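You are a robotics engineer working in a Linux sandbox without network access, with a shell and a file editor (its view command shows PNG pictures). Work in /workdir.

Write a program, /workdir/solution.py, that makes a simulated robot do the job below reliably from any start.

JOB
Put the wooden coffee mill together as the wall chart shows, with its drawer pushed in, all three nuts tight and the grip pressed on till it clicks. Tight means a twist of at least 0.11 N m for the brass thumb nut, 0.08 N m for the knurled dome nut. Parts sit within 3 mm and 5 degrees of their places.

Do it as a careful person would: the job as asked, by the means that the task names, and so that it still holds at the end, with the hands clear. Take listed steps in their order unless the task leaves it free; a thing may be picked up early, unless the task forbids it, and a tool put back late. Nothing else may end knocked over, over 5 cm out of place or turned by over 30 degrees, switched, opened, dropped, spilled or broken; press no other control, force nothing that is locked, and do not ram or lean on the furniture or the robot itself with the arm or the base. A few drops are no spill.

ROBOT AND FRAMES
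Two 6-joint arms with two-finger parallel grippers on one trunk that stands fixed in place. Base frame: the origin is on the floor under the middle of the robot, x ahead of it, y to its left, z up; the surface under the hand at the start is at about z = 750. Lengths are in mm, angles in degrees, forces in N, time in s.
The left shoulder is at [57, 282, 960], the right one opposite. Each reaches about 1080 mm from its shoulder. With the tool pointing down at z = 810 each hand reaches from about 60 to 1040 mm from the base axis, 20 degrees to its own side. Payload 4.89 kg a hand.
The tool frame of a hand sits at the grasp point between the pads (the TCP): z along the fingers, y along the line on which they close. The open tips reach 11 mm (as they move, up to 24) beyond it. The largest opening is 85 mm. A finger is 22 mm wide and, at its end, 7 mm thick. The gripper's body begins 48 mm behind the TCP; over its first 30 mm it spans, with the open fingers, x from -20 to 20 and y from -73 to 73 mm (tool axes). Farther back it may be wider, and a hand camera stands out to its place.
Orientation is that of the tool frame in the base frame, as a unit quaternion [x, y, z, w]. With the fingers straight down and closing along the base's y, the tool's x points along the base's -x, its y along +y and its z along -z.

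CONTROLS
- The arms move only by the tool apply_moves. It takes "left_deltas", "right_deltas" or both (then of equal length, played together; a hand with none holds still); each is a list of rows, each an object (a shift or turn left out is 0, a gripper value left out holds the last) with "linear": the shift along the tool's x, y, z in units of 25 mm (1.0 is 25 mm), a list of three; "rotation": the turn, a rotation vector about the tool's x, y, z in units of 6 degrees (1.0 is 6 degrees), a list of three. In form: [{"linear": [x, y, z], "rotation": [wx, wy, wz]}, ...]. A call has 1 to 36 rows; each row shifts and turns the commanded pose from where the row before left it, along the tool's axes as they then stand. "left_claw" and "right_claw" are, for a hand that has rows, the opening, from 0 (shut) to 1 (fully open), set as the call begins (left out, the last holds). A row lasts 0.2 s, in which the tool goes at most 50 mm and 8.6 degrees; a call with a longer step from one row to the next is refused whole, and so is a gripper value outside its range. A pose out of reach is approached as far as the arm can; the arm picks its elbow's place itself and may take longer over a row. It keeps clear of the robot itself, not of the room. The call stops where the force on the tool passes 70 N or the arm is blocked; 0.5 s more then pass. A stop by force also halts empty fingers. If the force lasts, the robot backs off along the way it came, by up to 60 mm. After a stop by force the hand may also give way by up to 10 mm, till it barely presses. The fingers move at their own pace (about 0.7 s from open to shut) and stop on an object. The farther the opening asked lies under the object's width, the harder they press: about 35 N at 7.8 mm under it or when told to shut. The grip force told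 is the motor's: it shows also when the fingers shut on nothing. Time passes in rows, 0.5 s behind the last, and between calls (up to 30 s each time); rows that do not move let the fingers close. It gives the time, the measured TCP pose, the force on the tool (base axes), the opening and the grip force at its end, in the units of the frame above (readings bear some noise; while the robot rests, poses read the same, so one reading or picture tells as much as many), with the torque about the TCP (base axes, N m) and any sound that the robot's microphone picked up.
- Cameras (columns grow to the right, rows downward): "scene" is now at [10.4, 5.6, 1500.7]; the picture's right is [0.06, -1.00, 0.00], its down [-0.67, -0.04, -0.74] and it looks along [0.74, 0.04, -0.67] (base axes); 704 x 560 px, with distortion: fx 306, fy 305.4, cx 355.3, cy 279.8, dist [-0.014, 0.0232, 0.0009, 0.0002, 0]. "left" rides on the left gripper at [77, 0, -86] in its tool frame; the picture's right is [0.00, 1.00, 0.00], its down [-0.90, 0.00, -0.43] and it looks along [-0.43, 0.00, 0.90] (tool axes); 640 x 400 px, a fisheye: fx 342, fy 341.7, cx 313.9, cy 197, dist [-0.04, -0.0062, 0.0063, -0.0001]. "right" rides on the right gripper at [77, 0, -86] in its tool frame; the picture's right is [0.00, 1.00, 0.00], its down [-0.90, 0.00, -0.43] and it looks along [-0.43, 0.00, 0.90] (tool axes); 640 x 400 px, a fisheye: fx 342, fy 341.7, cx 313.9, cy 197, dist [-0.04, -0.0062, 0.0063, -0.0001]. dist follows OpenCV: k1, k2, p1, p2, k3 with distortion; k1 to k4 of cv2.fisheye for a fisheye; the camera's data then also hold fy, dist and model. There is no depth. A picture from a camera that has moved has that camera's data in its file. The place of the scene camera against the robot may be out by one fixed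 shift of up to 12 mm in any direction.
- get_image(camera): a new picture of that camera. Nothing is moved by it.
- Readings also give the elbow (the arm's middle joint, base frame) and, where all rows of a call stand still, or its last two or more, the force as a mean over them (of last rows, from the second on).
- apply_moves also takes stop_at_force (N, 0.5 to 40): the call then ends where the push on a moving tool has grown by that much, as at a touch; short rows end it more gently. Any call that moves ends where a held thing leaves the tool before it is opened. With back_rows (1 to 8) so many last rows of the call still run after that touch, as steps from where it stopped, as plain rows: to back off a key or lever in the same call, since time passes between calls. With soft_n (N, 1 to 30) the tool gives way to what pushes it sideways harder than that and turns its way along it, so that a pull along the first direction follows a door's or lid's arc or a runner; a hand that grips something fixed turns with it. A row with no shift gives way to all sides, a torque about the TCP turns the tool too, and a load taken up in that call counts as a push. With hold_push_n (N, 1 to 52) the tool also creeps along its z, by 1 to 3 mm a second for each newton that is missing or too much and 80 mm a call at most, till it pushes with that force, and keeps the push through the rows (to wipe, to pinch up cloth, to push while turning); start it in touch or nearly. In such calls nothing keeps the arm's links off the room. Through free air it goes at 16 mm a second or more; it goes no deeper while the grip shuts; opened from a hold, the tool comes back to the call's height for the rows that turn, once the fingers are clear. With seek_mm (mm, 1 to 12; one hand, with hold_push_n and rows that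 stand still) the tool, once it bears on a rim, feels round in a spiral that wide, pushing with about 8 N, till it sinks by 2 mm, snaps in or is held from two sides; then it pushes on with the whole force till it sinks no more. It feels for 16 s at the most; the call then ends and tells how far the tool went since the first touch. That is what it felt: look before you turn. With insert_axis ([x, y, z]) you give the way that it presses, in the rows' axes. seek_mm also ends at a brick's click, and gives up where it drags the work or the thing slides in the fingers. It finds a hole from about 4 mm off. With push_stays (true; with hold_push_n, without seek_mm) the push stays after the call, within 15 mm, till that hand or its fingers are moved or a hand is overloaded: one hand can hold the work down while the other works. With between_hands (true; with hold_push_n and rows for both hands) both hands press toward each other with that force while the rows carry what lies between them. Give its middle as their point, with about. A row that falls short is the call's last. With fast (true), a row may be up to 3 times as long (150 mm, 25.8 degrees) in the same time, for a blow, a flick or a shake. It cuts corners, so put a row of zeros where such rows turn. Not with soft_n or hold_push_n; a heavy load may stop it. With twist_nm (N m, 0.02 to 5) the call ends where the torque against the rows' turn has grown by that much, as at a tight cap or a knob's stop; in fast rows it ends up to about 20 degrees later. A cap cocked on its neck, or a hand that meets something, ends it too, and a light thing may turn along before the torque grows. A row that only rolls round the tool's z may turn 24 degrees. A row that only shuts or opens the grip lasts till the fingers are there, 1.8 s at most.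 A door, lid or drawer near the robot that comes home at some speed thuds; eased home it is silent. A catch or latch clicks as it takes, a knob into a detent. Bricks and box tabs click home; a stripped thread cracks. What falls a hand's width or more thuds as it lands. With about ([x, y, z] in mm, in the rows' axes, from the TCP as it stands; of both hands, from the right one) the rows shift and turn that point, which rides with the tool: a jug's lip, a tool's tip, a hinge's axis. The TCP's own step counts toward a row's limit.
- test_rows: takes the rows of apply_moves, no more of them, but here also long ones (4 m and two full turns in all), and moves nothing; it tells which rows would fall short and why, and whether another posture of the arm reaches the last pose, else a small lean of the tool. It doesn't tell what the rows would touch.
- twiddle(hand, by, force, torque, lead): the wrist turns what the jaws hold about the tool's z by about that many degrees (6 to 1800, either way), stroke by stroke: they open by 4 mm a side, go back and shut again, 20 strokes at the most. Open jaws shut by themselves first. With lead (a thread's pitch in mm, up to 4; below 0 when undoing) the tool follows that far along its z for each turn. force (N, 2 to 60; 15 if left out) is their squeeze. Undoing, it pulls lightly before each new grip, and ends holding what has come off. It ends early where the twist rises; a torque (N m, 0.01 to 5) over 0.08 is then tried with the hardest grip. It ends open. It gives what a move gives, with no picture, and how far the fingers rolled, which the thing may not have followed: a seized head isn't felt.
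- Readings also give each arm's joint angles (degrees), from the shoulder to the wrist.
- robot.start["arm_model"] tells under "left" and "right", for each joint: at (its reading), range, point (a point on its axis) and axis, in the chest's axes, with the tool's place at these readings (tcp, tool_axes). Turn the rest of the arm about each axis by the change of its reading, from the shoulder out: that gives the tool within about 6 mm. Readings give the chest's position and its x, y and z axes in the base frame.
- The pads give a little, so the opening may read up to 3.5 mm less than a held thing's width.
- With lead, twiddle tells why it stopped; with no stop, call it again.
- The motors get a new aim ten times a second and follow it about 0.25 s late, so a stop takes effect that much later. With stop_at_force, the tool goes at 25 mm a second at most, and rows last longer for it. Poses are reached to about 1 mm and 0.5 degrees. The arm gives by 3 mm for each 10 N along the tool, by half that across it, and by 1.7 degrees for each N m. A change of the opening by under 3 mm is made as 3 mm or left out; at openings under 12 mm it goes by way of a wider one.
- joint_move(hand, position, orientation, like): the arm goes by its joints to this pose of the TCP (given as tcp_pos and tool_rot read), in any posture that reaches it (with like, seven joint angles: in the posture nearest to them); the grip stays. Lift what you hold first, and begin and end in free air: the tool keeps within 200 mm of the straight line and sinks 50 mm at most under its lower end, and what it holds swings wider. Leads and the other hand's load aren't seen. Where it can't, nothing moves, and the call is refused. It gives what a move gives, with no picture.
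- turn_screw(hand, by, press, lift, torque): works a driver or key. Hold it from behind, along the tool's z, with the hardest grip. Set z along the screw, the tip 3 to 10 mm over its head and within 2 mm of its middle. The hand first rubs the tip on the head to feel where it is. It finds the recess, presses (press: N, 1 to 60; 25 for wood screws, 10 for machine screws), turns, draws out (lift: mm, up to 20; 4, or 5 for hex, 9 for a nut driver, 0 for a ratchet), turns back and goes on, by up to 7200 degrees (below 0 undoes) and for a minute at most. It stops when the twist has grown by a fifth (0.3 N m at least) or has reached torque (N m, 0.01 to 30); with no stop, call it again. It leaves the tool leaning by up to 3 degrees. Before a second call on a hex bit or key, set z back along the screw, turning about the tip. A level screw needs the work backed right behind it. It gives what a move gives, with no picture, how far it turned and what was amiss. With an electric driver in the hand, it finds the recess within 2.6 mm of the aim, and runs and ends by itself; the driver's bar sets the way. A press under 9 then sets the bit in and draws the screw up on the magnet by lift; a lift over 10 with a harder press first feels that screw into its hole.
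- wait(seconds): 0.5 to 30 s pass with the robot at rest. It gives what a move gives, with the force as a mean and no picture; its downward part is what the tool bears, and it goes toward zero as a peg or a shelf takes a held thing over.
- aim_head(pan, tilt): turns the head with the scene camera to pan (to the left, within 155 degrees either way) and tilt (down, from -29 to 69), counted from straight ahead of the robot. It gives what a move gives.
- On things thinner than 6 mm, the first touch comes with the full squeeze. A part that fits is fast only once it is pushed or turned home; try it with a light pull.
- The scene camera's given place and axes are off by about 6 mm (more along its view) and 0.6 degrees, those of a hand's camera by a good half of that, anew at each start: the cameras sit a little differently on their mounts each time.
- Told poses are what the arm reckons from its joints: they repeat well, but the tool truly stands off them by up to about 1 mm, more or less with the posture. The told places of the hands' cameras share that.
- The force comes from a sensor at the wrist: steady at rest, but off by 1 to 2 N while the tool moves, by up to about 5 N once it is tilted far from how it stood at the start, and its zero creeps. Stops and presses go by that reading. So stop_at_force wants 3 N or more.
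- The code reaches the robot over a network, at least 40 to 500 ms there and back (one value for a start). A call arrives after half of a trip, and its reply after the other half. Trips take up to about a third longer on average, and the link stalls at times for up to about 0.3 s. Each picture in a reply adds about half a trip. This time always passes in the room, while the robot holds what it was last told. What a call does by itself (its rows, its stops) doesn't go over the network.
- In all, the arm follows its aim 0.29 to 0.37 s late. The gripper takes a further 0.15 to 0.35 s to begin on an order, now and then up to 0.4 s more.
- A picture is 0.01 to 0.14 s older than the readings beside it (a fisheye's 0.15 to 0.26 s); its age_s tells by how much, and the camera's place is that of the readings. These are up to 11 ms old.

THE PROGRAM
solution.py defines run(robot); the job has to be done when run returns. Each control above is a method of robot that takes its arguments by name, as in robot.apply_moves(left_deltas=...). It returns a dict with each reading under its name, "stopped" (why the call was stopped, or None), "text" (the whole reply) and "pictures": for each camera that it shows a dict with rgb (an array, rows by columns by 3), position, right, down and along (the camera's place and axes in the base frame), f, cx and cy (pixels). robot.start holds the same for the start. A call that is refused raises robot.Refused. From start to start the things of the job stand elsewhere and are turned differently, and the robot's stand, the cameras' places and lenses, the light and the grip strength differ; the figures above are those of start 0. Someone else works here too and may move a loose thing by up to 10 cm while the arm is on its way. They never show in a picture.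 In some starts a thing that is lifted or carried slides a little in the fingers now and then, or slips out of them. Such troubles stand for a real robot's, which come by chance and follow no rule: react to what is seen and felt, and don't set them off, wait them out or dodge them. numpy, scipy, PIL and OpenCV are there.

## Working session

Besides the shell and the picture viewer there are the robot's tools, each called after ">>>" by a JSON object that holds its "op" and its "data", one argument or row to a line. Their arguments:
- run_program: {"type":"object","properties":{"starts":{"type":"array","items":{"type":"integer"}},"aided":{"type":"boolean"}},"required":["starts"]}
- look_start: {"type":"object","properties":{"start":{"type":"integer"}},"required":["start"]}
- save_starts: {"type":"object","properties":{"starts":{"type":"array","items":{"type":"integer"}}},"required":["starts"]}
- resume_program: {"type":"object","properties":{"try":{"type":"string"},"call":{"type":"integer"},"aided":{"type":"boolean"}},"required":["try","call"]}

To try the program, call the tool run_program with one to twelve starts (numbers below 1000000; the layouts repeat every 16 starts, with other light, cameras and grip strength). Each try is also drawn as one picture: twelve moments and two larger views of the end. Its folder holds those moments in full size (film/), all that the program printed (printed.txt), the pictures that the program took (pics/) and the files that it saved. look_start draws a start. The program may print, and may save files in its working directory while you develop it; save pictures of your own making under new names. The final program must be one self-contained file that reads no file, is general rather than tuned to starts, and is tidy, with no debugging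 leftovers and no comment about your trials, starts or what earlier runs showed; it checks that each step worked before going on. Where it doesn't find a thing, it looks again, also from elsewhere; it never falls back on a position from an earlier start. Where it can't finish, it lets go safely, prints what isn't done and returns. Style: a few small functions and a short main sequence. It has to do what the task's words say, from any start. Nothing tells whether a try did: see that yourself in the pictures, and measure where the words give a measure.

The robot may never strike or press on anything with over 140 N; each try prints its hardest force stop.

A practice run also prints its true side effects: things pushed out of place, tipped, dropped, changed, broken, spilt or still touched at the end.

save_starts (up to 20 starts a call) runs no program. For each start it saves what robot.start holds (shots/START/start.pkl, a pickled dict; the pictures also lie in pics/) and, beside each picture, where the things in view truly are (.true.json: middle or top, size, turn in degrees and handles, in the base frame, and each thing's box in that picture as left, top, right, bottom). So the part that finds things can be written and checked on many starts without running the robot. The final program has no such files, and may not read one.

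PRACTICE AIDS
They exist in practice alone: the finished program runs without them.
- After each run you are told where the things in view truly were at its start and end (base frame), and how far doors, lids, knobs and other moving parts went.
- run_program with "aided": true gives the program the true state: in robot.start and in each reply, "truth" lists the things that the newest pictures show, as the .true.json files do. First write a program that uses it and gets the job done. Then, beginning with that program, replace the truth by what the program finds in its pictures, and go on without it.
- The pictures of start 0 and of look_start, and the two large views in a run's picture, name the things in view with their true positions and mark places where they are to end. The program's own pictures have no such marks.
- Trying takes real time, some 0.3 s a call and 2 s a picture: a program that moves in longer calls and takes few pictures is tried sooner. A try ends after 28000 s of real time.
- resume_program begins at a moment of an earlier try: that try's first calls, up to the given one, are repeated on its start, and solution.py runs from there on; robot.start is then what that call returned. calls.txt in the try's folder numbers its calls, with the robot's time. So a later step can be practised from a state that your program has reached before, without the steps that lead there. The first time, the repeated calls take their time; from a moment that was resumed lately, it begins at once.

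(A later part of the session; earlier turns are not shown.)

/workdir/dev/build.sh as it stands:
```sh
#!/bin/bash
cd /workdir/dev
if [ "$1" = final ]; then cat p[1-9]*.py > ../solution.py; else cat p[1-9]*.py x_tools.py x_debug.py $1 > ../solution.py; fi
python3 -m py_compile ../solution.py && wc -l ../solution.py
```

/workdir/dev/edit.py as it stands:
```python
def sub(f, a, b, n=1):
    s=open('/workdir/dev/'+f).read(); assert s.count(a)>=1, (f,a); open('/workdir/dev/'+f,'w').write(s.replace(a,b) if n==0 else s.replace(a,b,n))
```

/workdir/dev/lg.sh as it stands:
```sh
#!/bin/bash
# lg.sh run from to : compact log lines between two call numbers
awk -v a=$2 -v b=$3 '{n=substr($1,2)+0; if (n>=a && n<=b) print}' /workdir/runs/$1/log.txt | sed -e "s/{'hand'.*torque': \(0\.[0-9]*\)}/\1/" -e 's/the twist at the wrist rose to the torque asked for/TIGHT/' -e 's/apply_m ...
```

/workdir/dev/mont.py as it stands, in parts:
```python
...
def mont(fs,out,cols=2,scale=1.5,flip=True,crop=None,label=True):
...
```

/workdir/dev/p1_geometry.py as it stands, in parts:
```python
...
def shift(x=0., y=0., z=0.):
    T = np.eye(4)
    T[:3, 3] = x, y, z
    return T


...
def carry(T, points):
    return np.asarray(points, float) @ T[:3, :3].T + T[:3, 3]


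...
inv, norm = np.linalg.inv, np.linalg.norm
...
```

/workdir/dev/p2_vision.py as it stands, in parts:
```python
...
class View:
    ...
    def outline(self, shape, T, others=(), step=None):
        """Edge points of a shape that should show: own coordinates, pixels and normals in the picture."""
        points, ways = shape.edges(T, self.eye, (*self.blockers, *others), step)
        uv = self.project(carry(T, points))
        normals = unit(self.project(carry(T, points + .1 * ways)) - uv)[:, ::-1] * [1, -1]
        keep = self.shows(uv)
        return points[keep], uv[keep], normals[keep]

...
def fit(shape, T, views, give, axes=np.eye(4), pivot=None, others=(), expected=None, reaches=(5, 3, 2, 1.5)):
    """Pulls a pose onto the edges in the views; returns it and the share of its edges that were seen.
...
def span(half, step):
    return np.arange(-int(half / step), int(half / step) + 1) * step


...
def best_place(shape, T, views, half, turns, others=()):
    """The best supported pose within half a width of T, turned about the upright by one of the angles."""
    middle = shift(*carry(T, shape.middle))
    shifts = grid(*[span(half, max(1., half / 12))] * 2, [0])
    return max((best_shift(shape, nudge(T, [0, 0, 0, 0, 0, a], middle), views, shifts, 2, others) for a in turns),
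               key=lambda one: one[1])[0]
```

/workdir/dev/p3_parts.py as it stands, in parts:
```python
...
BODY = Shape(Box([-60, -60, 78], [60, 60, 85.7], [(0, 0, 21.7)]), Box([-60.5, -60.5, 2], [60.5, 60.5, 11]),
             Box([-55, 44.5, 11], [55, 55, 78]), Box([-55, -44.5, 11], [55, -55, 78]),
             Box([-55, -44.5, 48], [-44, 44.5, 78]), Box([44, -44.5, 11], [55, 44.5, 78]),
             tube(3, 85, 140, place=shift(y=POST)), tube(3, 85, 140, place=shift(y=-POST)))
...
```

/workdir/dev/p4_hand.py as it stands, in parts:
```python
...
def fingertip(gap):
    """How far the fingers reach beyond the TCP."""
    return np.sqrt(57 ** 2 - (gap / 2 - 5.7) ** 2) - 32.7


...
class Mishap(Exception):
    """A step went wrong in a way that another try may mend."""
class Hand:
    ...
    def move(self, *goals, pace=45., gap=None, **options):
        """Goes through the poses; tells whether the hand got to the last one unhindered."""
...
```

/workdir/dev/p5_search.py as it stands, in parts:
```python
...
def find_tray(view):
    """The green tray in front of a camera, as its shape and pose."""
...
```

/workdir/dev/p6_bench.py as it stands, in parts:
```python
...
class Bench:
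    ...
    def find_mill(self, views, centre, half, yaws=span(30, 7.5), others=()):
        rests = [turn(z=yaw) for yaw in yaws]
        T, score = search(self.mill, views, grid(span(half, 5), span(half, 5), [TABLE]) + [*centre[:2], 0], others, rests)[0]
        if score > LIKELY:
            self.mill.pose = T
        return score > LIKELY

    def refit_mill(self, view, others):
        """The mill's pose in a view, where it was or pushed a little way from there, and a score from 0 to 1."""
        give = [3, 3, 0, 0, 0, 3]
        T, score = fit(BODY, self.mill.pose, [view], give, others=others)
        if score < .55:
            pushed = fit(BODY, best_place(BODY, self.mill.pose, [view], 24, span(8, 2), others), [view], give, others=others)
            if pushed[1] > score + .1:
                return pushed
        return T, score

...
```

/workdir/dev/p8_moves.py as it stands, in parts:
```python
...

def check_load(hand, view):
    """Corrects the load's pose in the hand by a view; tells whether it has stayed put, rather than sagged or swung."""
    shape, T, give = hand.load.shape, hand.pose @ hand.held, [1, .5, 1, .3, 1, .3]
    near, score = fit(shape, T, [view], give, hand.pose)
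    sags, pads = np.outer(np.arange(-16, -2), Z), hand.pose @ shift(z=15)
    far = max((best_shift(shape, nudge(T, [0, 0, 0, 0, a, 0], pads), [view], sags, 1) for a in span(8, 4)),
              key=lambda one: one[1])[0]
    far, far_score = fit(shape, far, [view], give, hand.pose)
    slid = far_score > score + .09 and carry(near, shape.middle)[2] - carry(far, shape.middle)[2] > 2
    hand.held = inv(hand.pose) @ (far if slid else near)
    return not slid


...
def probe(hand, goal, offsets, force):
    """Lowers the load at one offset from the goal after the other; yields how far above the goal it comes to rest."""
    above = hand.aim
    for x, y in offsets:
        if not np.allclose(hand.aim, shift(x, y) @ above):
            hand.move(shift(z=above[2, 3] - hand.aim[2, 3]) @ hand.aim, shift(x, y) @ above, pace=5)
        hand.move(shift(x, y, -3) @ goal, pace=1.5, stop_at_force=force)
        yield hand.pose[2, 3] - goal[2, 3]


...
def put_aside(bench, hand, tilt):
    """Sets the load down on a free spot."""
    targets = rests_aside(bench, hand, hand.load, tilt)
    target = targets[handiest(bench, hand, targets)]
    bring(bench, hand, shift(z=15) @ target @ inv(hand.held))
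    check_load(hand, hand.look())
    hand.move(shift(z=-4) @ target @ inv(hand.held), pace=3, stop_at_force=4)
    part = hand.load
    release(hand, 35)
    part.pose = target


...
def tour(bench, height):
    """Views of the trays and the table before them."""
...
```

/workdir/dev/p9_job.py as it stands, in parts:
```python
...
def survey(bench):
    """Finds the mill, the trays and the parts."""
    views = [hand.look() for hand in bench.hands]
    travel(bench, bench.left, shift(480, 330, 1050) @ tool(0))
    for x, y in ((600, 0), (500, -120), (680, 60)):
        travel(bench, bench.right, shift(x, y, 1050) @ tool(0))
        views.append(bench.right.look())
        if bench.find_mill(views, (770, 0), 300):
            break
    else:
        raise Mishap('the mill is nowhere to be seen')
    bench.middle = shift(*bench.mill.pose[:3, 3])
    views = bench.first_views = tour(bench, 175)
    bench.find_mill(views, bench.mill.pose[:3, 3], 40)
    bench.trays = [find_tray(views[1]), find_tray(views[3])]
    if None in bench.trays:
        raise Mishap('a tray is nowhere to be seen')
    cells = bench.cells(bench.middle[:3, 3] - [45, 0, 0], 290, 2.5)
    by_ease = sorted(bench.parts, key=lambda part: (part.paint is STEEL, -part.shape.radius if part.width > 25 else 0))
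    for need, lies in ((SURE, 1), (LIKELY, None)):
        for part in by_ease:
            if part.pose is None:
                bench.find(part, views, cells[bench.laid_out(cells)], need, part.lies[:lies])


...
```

```bash
cd /workdir/dev; ./lg.sh 026_start96 385 416 220; cat mont.py
```

```text
#388 t1161 mill True 0.62 moved [-0.4 0.3] [688.2 120.2 750. ][0. 0. 0.3] ERR [0.2 1.2 1. ] (true z750.0 yaw -90.0 tilt 0)
#388 t1161 plan grip right 20.5 [ 732. -129. 786.] y116 t42 tips [-1.9 0.5 15.5]
#391 t1168 find grip True need 0.25 [0.71, 0.62, 0.61, 0.55] [ 711.9 -101.5 767.5][ 49.4 80.5 -48.8] ERR [-0.6 1.7 0.2] (true z754.0 yaw -63.0 tilt 91)
#391 t1168 plan grip right 21.6 [ 729. -124. 787.] y117 t31 tips [-0.2 0.1 15.3]
#397 t1180 load grip True [0.61, 0.43] shift [0.6 0.3 0.2] turn [ 0. -0.1 0. ] gap 26.7 ERR [ 0.8 -0.7 -0.6] (true z955.0 yaw 136.0 tilt 2)
#397 t1180 mill True 0.89 moved [-0. 0.1] [688.2 120.2 750. ][0. 0. 0.4] ERR [0.2 1.2 1. ] (true z750.0 yaw -90.0 tilt 0)
#399 t1183 load grip True [0.62, 0.49] shift [ 0. 0.2 -0.1] turn [ 0. -0.4 0. ] gap 26.7 ERR [ 0. -0.5 -1.3] (true z937.0 yaw 136.0 tilt 2)
#399 t1183 mill True 1.00 moved [ 0. -0.3] [688.2 120. 750. ][0. 0. 0.6] ERR [0.2 1. 1. ] (true z750.0 yaw -90.0 tilt 0)
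#401 t1185 load grip True [0.62, 0.36] shift [0.1 0.1 0. ] turn [-0. -0.4 -0. ] gap 26.7 ERR [ 0. -0.5 -1.2] (true z934.0 yaw 136.0 tilt 2)
#401 t1185 mill True 0.00 moved [0. 0.] [691.6 115.3 750. ][ 0. 0. -7.5] ERR [ 3.6 -3.7 1. ] (true z750.0 yaw -90.0 tilt 0)
#403 t1190 {saf: 12} [675.4 65.7 948.7] F [-3.5 -0.6 2.2] | row 11 (right hand): touch
#405 t1194 {saf: 12} [676.3 65.9 948.5] F [-3.7 -0.6 2.7] | row 10 (right hand): touch
#407 t1198 {saf: 12} [675.5 67.2 948.6] F [-3.4 0.3 1.5] | row 10 (right hand): touch
#409 t1203 {saf: 12} [674.5 66.5 948.5] F [-3.9 -1.3 2. ] | row 11 (right hand): touch
#411 t1207 {saf: 12} [673.1 65. 948.4] F [-3.5 -0.8 2.5] | row 11 (right hand): touch
#413 t1212 {saf: 12} [674.5 65.1 948.4] F [-3.3 -0.8 2.7] | row 11 (right hand): touch
#415 t1216 {saf: 12} [676. 66.2 948.5] F [-3.1 -1. 2.4] | row 10 (right hand): touch
#416 t1233 {'hold_push_n': 9, 'seek_mm': 3} [676.6 65.2 945.1] F [-3.8 0. 7.5] | the right tool went since the first touch: [1.4, -0.8, -3.1]
#416 t1233 lower False [675. 66. 939.] y113 t-60 off [ 1.7 -0.7 5.9] F [-3.8 0. 7.5]
import cv2,sys,numpy as np
def mont(fs,out,cols=2,scale=1.5,flip=True,crop=None,label=True):
    ims=[]
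    for f in fs:
        im=cv2.imread(f) if isinstance(f,str) else f
        if flip: im=im[::-1,::-1].copy()
        if crop: im=im[crop[1]:crop[3],crop[0]:crop[2]]
        im=cv2.resize(im,None,fx=scale,fy=scale,interpolation=cv2.INTER_CUBIC)
        if label and isinstance(f,str): cv2.putText(im,f.split('/')[-1][:-4],(5,18),0,0.6,(0,255,255),2)
        ims.append(im)
    h=max(i.shape[0] for i in ims); w=max(i.shape[1] for i in ims)
    ims=[cv2.copyMakeBorder(i,0,h-i.shape[0],0,w-i.shape[1],0) for i in ims]
    while len(ims)%cols: ims.append(np.zeros_like(ims[0]))
    cv2.imwrite(out,np.vstack([np.hstack(ims[i:i+cols]) for i in range(0,len(ims),cols)]))
```

```bash
cd /workdir/dev; python3 - <<'E'
import sys; sys.path.insert(0,'/workdir/dev')
from mont import mont
r='/workdir/runs/026_start82/'
mont([r+f for f in ('o379_mill.jpg','o381_load.jpg','o383_load.jpg','o401_mill.jpg')],'/tmp/a.png',cols=2,scale=1.4,flip=False)
r='/workdir/runs/026_start96/'
import glob
fs=sorted(glob.glob(r+'o39[79]_mill.jpg')+glob.glob(r+'o401_mill.jpg')+glob.glob(r+'o425_mill.jpg'))
print(fs)
mont(fs,'/tmp/b.png',cols=2,scale=1.4,flip=False)
E
```

```text
['/workdir/runs/026_start96/o397_mill.jpg', '/workdir/runs/026_start96/o399_mill.jpg', '/workdir/runs/026_start96/o401_mill.jpg', '/workdir/runs/026_start96/o425_mill.jpg']
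```

View /tmp/a.png

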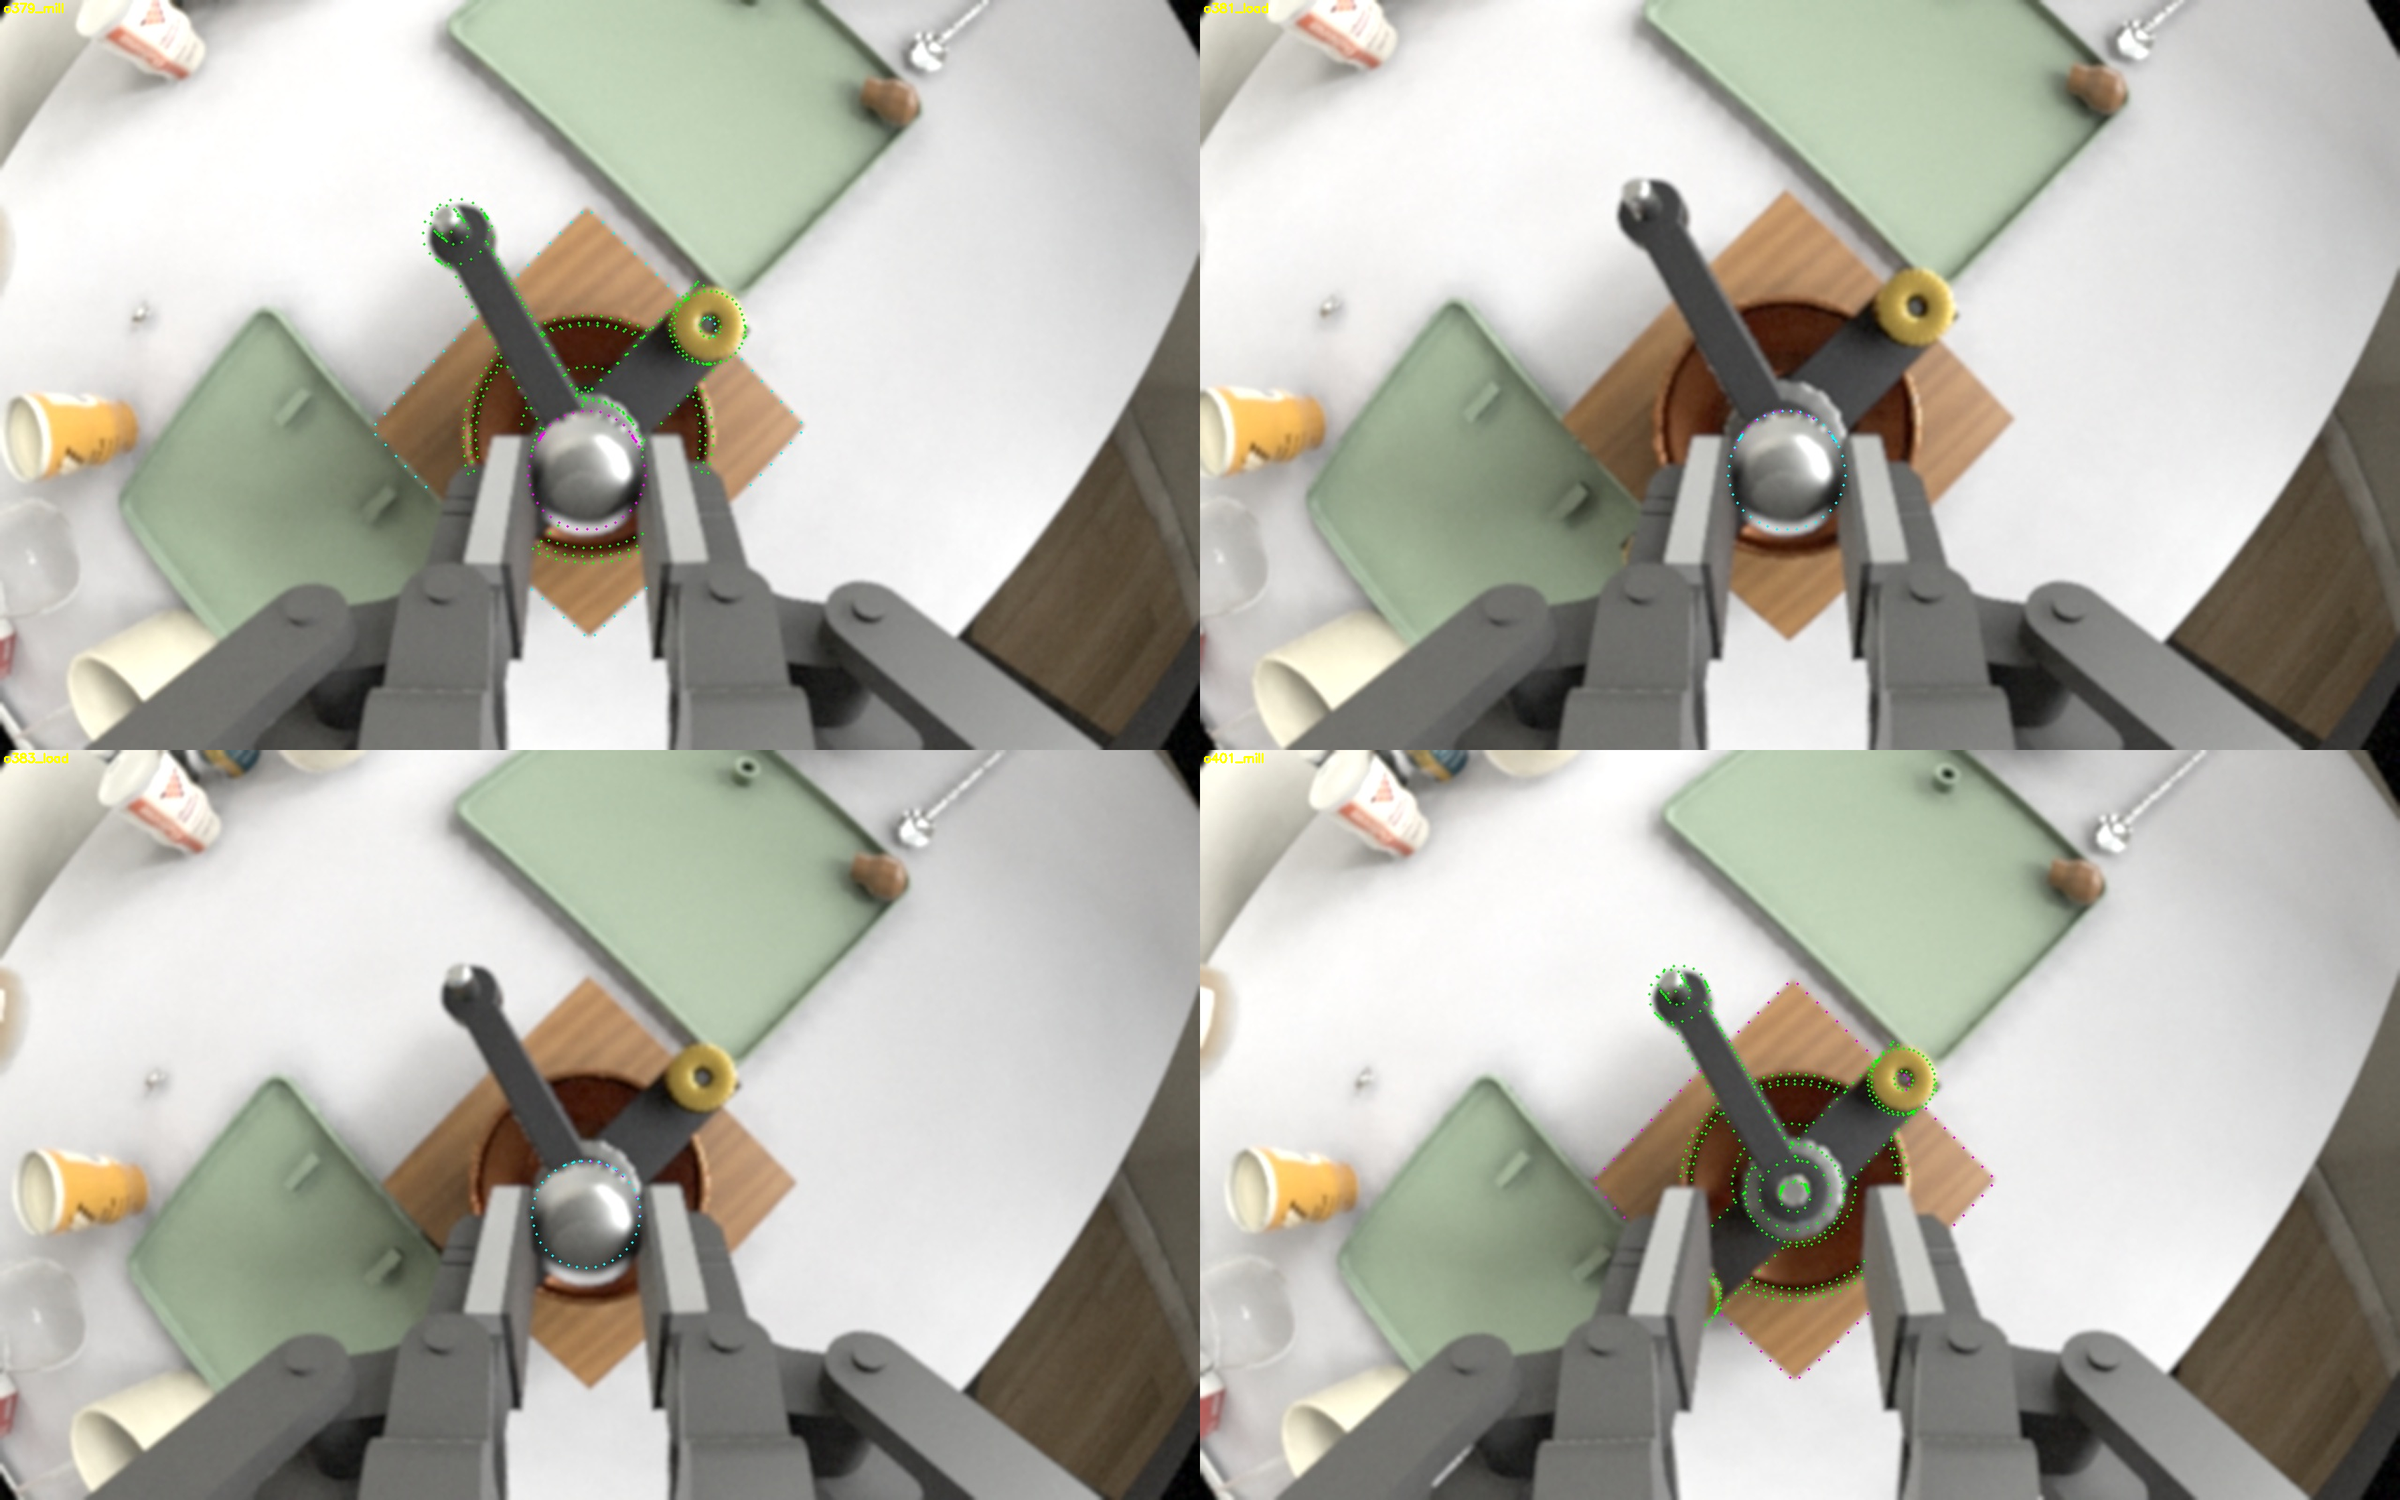

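View /tmp/b.png

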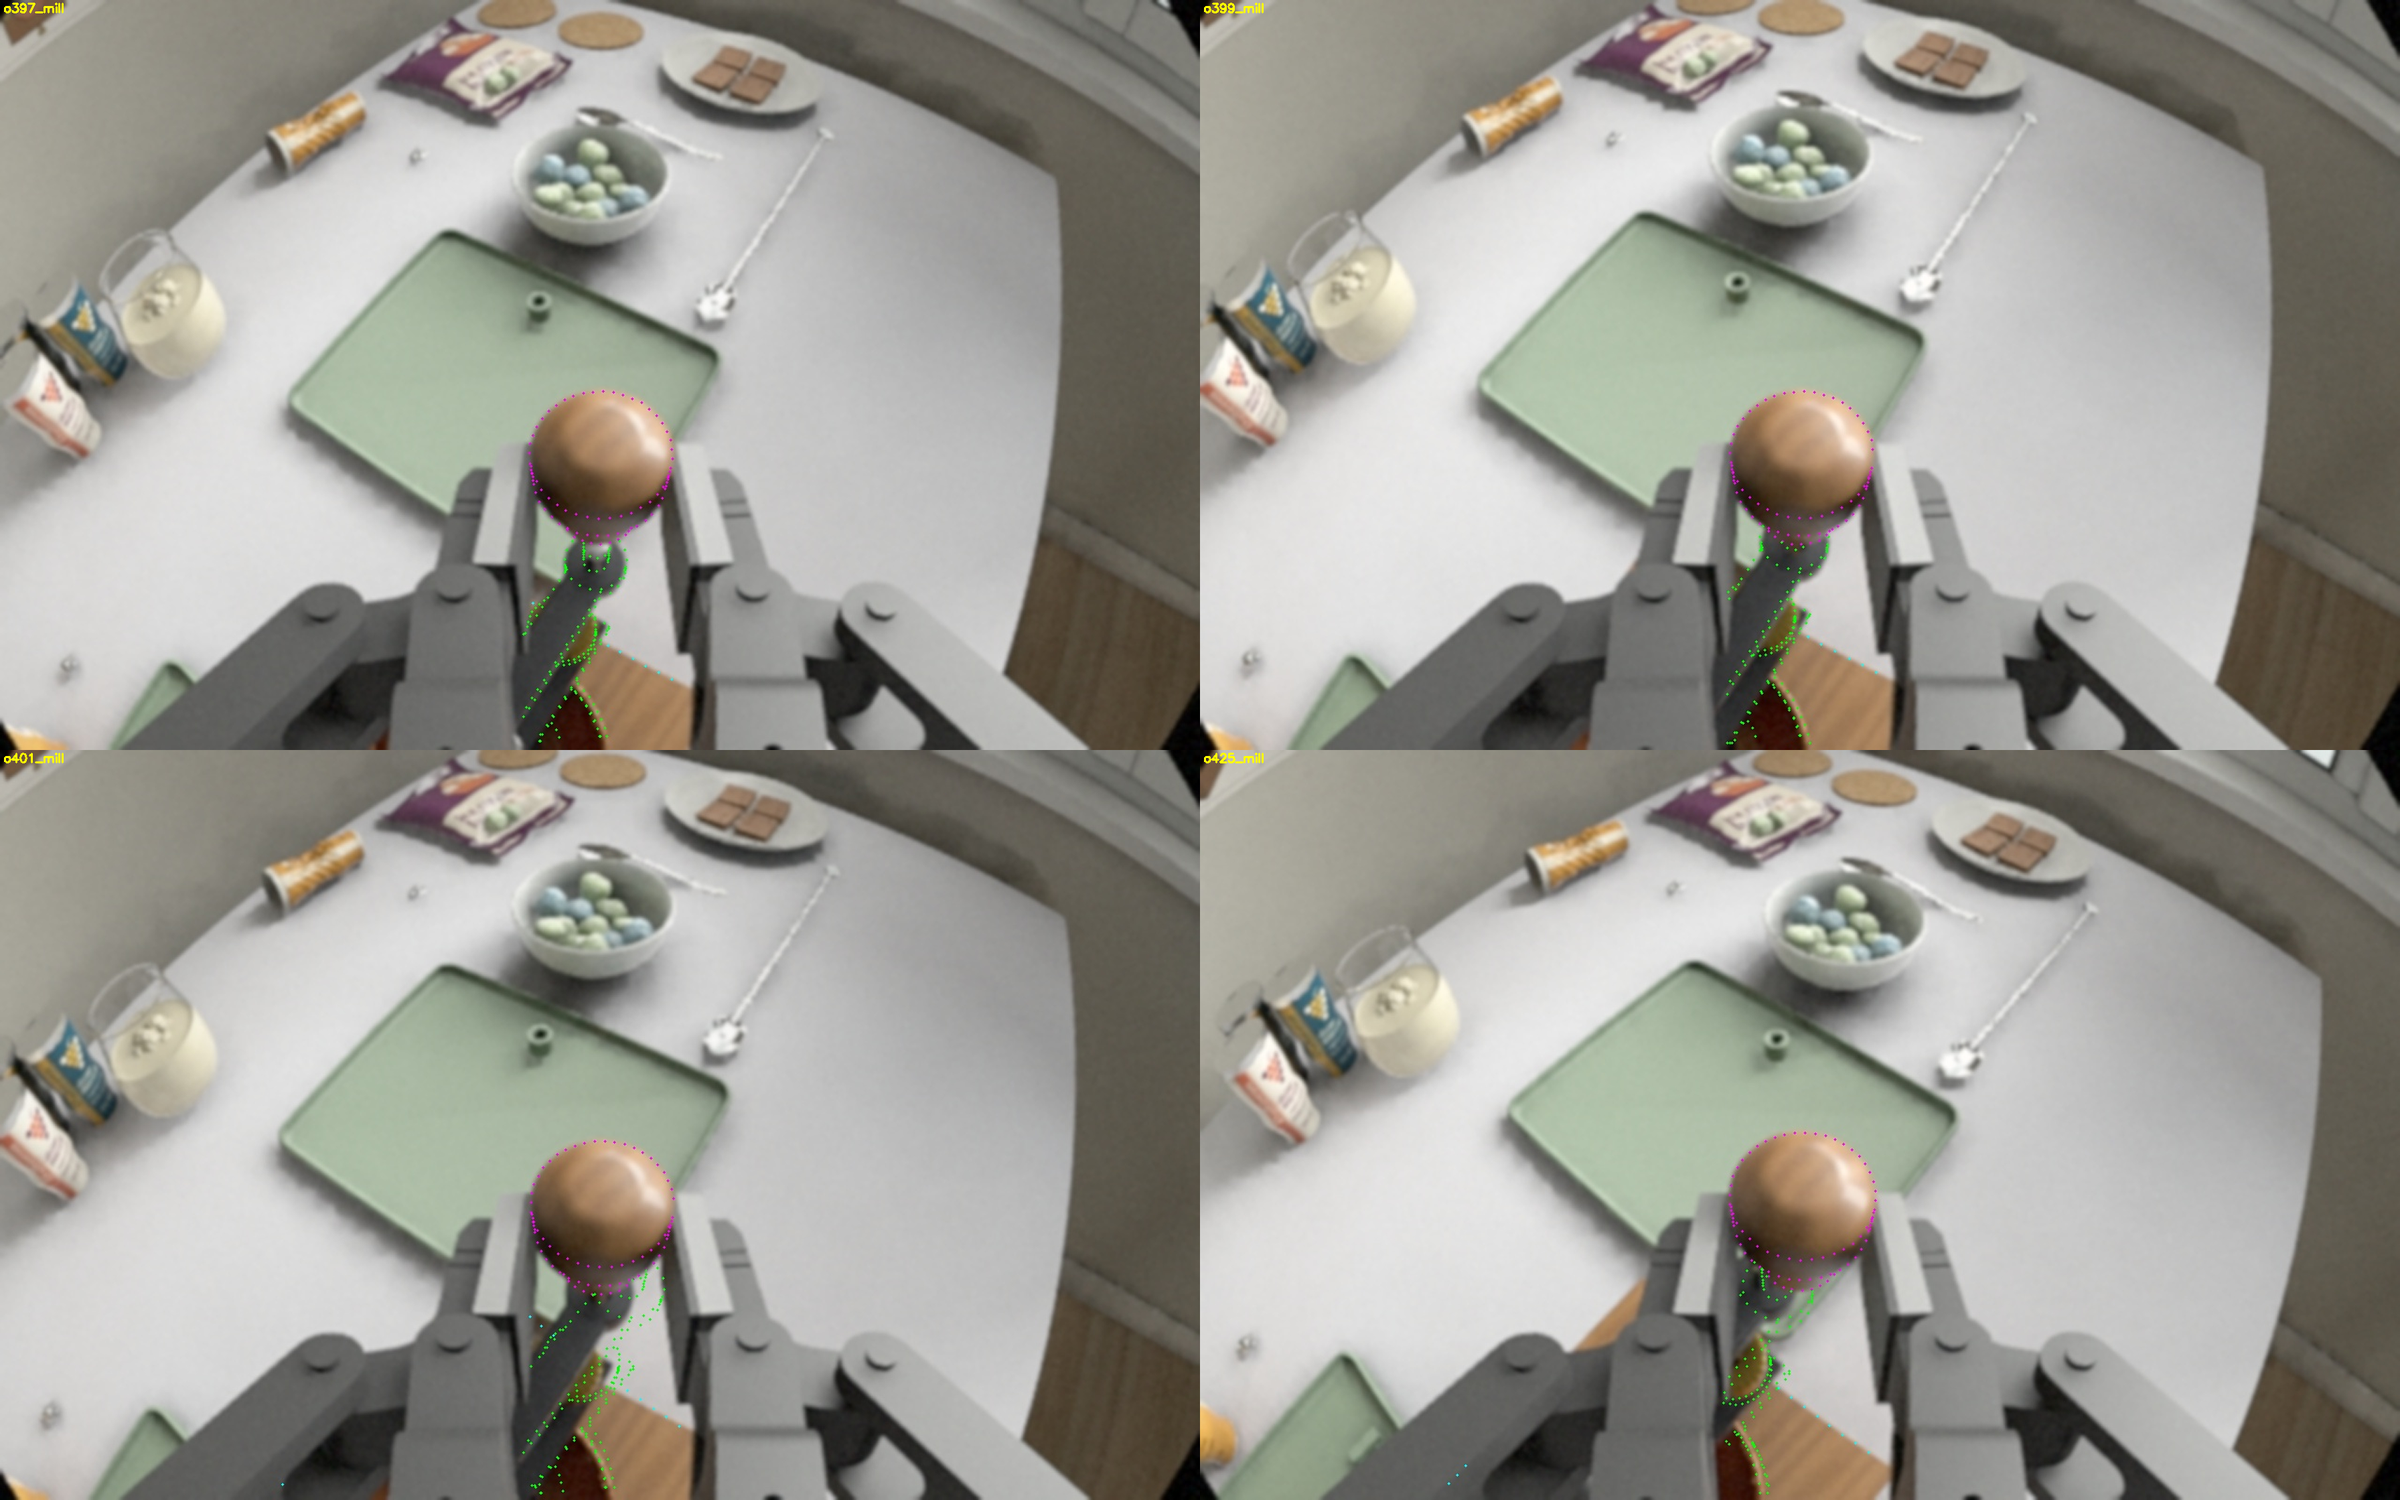

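```bash
cd /workdir/dev; mkdir -p old/v4; cp p*.py old/v4/; python3 - <<'E'
import sys; sys.path.insert(0,'.')
from edit import sub
sub('p6_bench.py', '''        give = [3, 3, 0, 0, 0, 3]
        T, score = fit(BODY, self.mill.pose, [view], give, others=others)
        if score < .55:
            pushed = fit(BODY, best_place(BODY, self.mill.pose, [view], 24, span(8, 2), others), [view], give, others=others)
''', '''        def fit_from(guess):
            T, score = fit(BODY, guess, [view], [3, 3, 0, 0, 0, 3], others=others)
            return T, score * min(1, len(view.outline(BODY, T, others)[0]) / 30)

        T, score = fit_from(self.mill.pose)
        if score < .55:
            pushed = fit_from(best_place(BODY, self.mill.pose, [view], 24, span(8, 2), others))
''')
sub('p8_moves.py', '''def check_load(hand, view):''', '''def between_pads(hand, T):
    """Tells whether the pads would still bear on the load, were it in the pose T."""
    part = hand.load
    touch = carry(inv(hand.pose) @ T, [[*spot, z] for spot in part.spots for z in np.linspace(*part.band, 5)])
    return ((abs(touch[:, 0]) < 12) & (touch[:, 2] < fingertip(part.width))).any()


def check_load(hand, view):''')
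sub('p8_moves.py', '''    slid = far_score > score + .09 and carry(near, shape.middle)[2] - carry(far, shape.middle)[2] > 2
''', '''    sag = carry(near, shape.middle)[2] - carry(far, shape.middle)[2]
    slid = far_score > score + .09 and sag > 2 and between_pads(hand, far)
''')
sub('p8_moves.py', "hand.move(shift(x, y, -3) @ goal, pace=1.5", "hand.move(shift(x, y, -9) @ goal, pace=1.5")
sub('p8_moves.py', "hand.move(shift(z=-4) @ target @ inv(hand.held), pace=3", "hand.move(shift(z=-8) @ target @ inv(hand.held), pace=3")
sub('p9_job.py', '''    views = bench.first_views = tour(bench, 175)
    bench.find_mill(views, bench.mill.pose[:3, 3], 40)
    bench.trays = [find_tray(views[1]), find_tray(views[3])]
    if None in bench.trays:
        raise Mishap('a tray is nowhere to be seen')
''', '''    for height in (175, 230):
        views = bench.first_views = tour(bench, height)
        bench.trays = [find_tray(views[1]), find_tray(views[3])]
        if None not in bench.trays:
            break
    else:
        raise Mishap('a tray is nowhere to be seen')
    bench.find_mill(views, bench.mill.pose[:3, 3], 40)
''')
E
grep -h "load .* False" ../runs/02[3-6]_start*/log.txt | cut -c1-200
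```

```text
#68 t139   load drawer False [0.43, 0.6] shift [2.  0.1 5.8] turn [-0.1  4.8  0.2] gap 4.8 ERR [-0.4 -0.2  0.8] (true z752.0 yaw -140.0 tilt 5)
#104 t196   load drawer False [0.54, 0.63] shift [ 1.4 -0.1  3.9] turn [0.  3.3 0.1] gap 4.8 ERR [ 0.5 -0.4 -0.6] (true z760.0 yaw -139.0 tilt 2)
#140 t254   load drawer False [0.46, 0.61] shift [ 1.8 -0.1  4. ] turn [-0.   3.   0.1] gap 4.8 ERR [-0.  -0.4  0.2] (true z757.0 yaw -140.0 tilt 2)
#491 t1085   load dome nut False [0.61, 0.7] shift [ 0.   0.5 -1.4] turn [-0.  4.  0.] gap 21.6 ERR [-0.4 -0.   1.1] (true z940.0 yaw -14.0 tilt 0)
#567 t1359   load grip False [0.62, 0.79] shift [ 2.9  0.  -1.2] turn [ 0.  20.1  0. ] gap 26.9 ERR [-0.  -1.2  1.5] (true z947.0 yaw 137.0 tilt 2)
#206 t370   load left thumb nut False [0.64, 0.74] shift [ 0.5  0.4 -0.2] turn [ 0.   4.2 -0. ] gap 20.9 ERR [-0.9  1.   0.5] (true z935.0 yaw -131.0 tilt 0)
#377 t905   load dome nut False [0.59, 0.72] shift [ 0.7  0.  -2.6] turn [ 0.   0.2 -0. ] gap 22.0 ERR [-0.9 -0.8  3. ] (true z938.0 yaw 129.0 tilt 0)
#86 t169   load drawer False [0.46, 0.57] shift [ 1.9 -0.1  5.4] turn [0.1 4.5 0.2] gap 4.8 ERR [-0.  -1.2 -0.7] (true z754.0 yaw -140.0 tilt 5)
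#107 t204   load drawer False [0.47, 0.6] shift [ 1.6 -0.3  5.2] turn [-0.1  2.3 -0.1] gap 4.8 ERR [ 1.6 -0.9 -1.4] (true z756.0 yaw -91.0 tilt 1)
#423 t1010   load dome nut False [0.44, 0.71] shift [ 0.9 -0.  -1.4] turn [-0.  12.1  0. ] gap 21.7 ERR [-0.3 -0.8  1.5] (true z942.0 yaw -105.0 tilt 1)
#408 t1012   load dome nut False [0.66, 0.74] shift [ 0.5 -0.  -0.9] turn [-0. 12.  0.] gap 22.1 ERR [-0.7 -1.1  0.9] (true z938.0 yaw -2.0 tilt 0)
#231 t442   load left thumb nut False [0.63, 0.73] shift [ 0.9  0.1 -1.1] turn [ 0.   3.9 -0. ] gap 19.5 ERR [-0.3  0.2  1. ] (true z900.0 yaw -69.0 tilt 1)
#415 t1019   load dome nut False [0.55, 0.63] shift [ 0.4  0.9 -1.1] turn [-0. 16.  0.] gap 22.1 ERR [-0.2  0.   0.5] (true z938.0 yaw -135.0 tilt 1)
#68 t149   load drawer False [0.42, 0.55] shift [ 1.5 -0.2  7.1] turn [-0.   7.   0.3] gap 4.8 ERR [-0.3  0.1 -1.4] (true z753.0 yaw -140.0 tilt 5)
#89 t193   load spindle False [0.61, 0.66] shift [-1.2  0.2  2.6] turn [0.  0.2 0. ] gap 11.7 ERR [ 0.6  1.6 -2.9] (true z901.0 yaw -90.0 tilt 0)
#151 t308   load bridge False [0.64, 0.69] shift [-1.6  0.2  3.5] turn [-0.  -2.5 -0.1] gap 21.8 ERR [-0.4  2.1 -4.1] (true z934.0 yaw 90.0 tilt 0)
#70 t146   load drawer False [0.39, 0.68] shift [1.5 0.  3.7] turn [ 0.1  1.3 -0. ] gap 4.8 ERR [ 0.6 -0.8 -0.1] (true z760.0 yaw -89.0 tilt 2)
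#105 t207   load spindle False [0.57, 0.7] shift [-0.5 -0.3  4.3] turn [-0.2  0.1  0. ] gap 11.6 ERR [ 0.7  0.2 -0.8] (true z842.0 yaw -90.0 tilt 1)
#91 t185   load spindle False [0.52, 0.6] shift [-0.9 -0.4  2.6] turn [-0.1  0.3  0. ] gap 11.5 ERR [ 0.4 -0.1 -2.5] (true z902.0 yaw -91.0 tilt 1)
#55 t146   load drawer False [0.28, 0.55] shift [ 2.3 -0.2 15.2] turn [-0.  -0.8  0.4] gap 4.8 ERR [ 0.9  0.2 -1.9] (true z750.0 yaw -91.0 tilt 1)
#119 t277   load spindle False [0.61, 0.69] shift [-1.2 -0.1  2.8] turn [-0.2  0.1  0. ] gap 11.6 ERR [ 1.4  1.1 -2.8] (true z901.0 yaw -87.0 tilt 0)
#402 t1132   load crank False [0.55, 0.6] shift [-0.9 -0.1  2.2] turn [-0.  -3.6  0.1] gap 12.0 ERR [ 2.2 -0.4 -2.7] (true z935.0 yaw -12.0 tilt 0)
#124 t240   load spindle False [0.58, 0.67] shift [-0.8 -0.6  3.7] turn [-0.2  0.5  0. ] gap 11.5 ERR [ 1.6  2.2 -3.8] (true z911.0 yaw -89.0 tilt 0)
#148 t281   load grinding ring False [0.35, 0.56] shift [1.7 0.2 2.4] turn [ 0.  4. -0.] gap 52.1 ERR [0.4 2.1 0.3] (true z836.0 yaw -59.0 tilt 4)
#381 t959   load dome nut False [0.52, 0.66] shift [-4.  -0.1  8.6] turn [ 0.  -3.8  0. ] gap 22.0 ERR [-0.4 -0.1 -9. ] (true z933.0 yaw -12.0 tilt 0)
#383 t960   load dome nut False [0.62, 0.72] shift [-2.2  0.2  3.6] turn [ 0.  -0.2  0. ] gap 22.0 ERR [  0.5   0.2 -14. ] (true z955.0 yaw -12.0 tilt 4)
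```

```bash
cd /workdir/dev; python3 - <<'E'
import sys; sys.path.insert(0,'.')
from edit import sub
sub('p8_moves.py', "(abs(touch[:, 0]) < 12) & (touch[:, 2] < fingertip(part.width))).any()", "(abs(touch[:, 0]) < 14) & (touch[:, 2] < fingertip(part.width) + 3)).any()")
E
./build.sh; cd /tmp; timeout 550 python3 /workdir/dev/mock.py 11 2>&1 | tail -15 | cut -c1-200
```

```text
1493 ../solution.py
   bridge           left cost 6.1 [689. 134. 787.] y-2 t0 tips [-0.  0.  2.] rel [ -1. 114.]
        put [576.  16. 900.] y-90 t0
   left thumb nut   left cost 7.5 [623. 258. 788.] y-75 t-0 tips [-0.   0.   9.9] rel [-67. 238.]
   right thumb nut  left cost 3.3 [621. 206. 783.] y0 t-0 tips [-0.   0.   5.1] rel [-69. 186.]
   spacer           right cost 10.0 [ 630. -221.  780.] y90 t0 tips [-0.   0.   1.6] rel [ -60. -241.]
        put [576.  16. 910.] y45 t0
   setting wheel    right cost 3.8 [655. -91. 780.] y90 t0 tips [0.  0.  2.4] rel [ -35. -111.]
        put [576.  16. 922.] y50 t0
   crank            right cost 5.4 [ 714. -114.  780.] y-90 t0 tips [24.   0.   2.1] rel [  24. -110.]
        put [599.  10. 931.] y-15 t0
   dome nut         right cost 2.0 [ 652. -155.  781.] y45 t0 tips [0. 0. 3.] rel [ -38. -175.]
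   grip             right cost 7.2 [ 488. -230.  777.] y40 t45 tips [ 3.1 -0.  18.9] rel [-175. -227.]
        put [579. -38. 949.] y75 t-45
The coffee mill is put together.
   sim 465 cpu 14
```

```bash
cd /workdir/dev; ./build.sh final; cp ../solution.py old/final_a.py
```

```text
1389 ../solution.py
```

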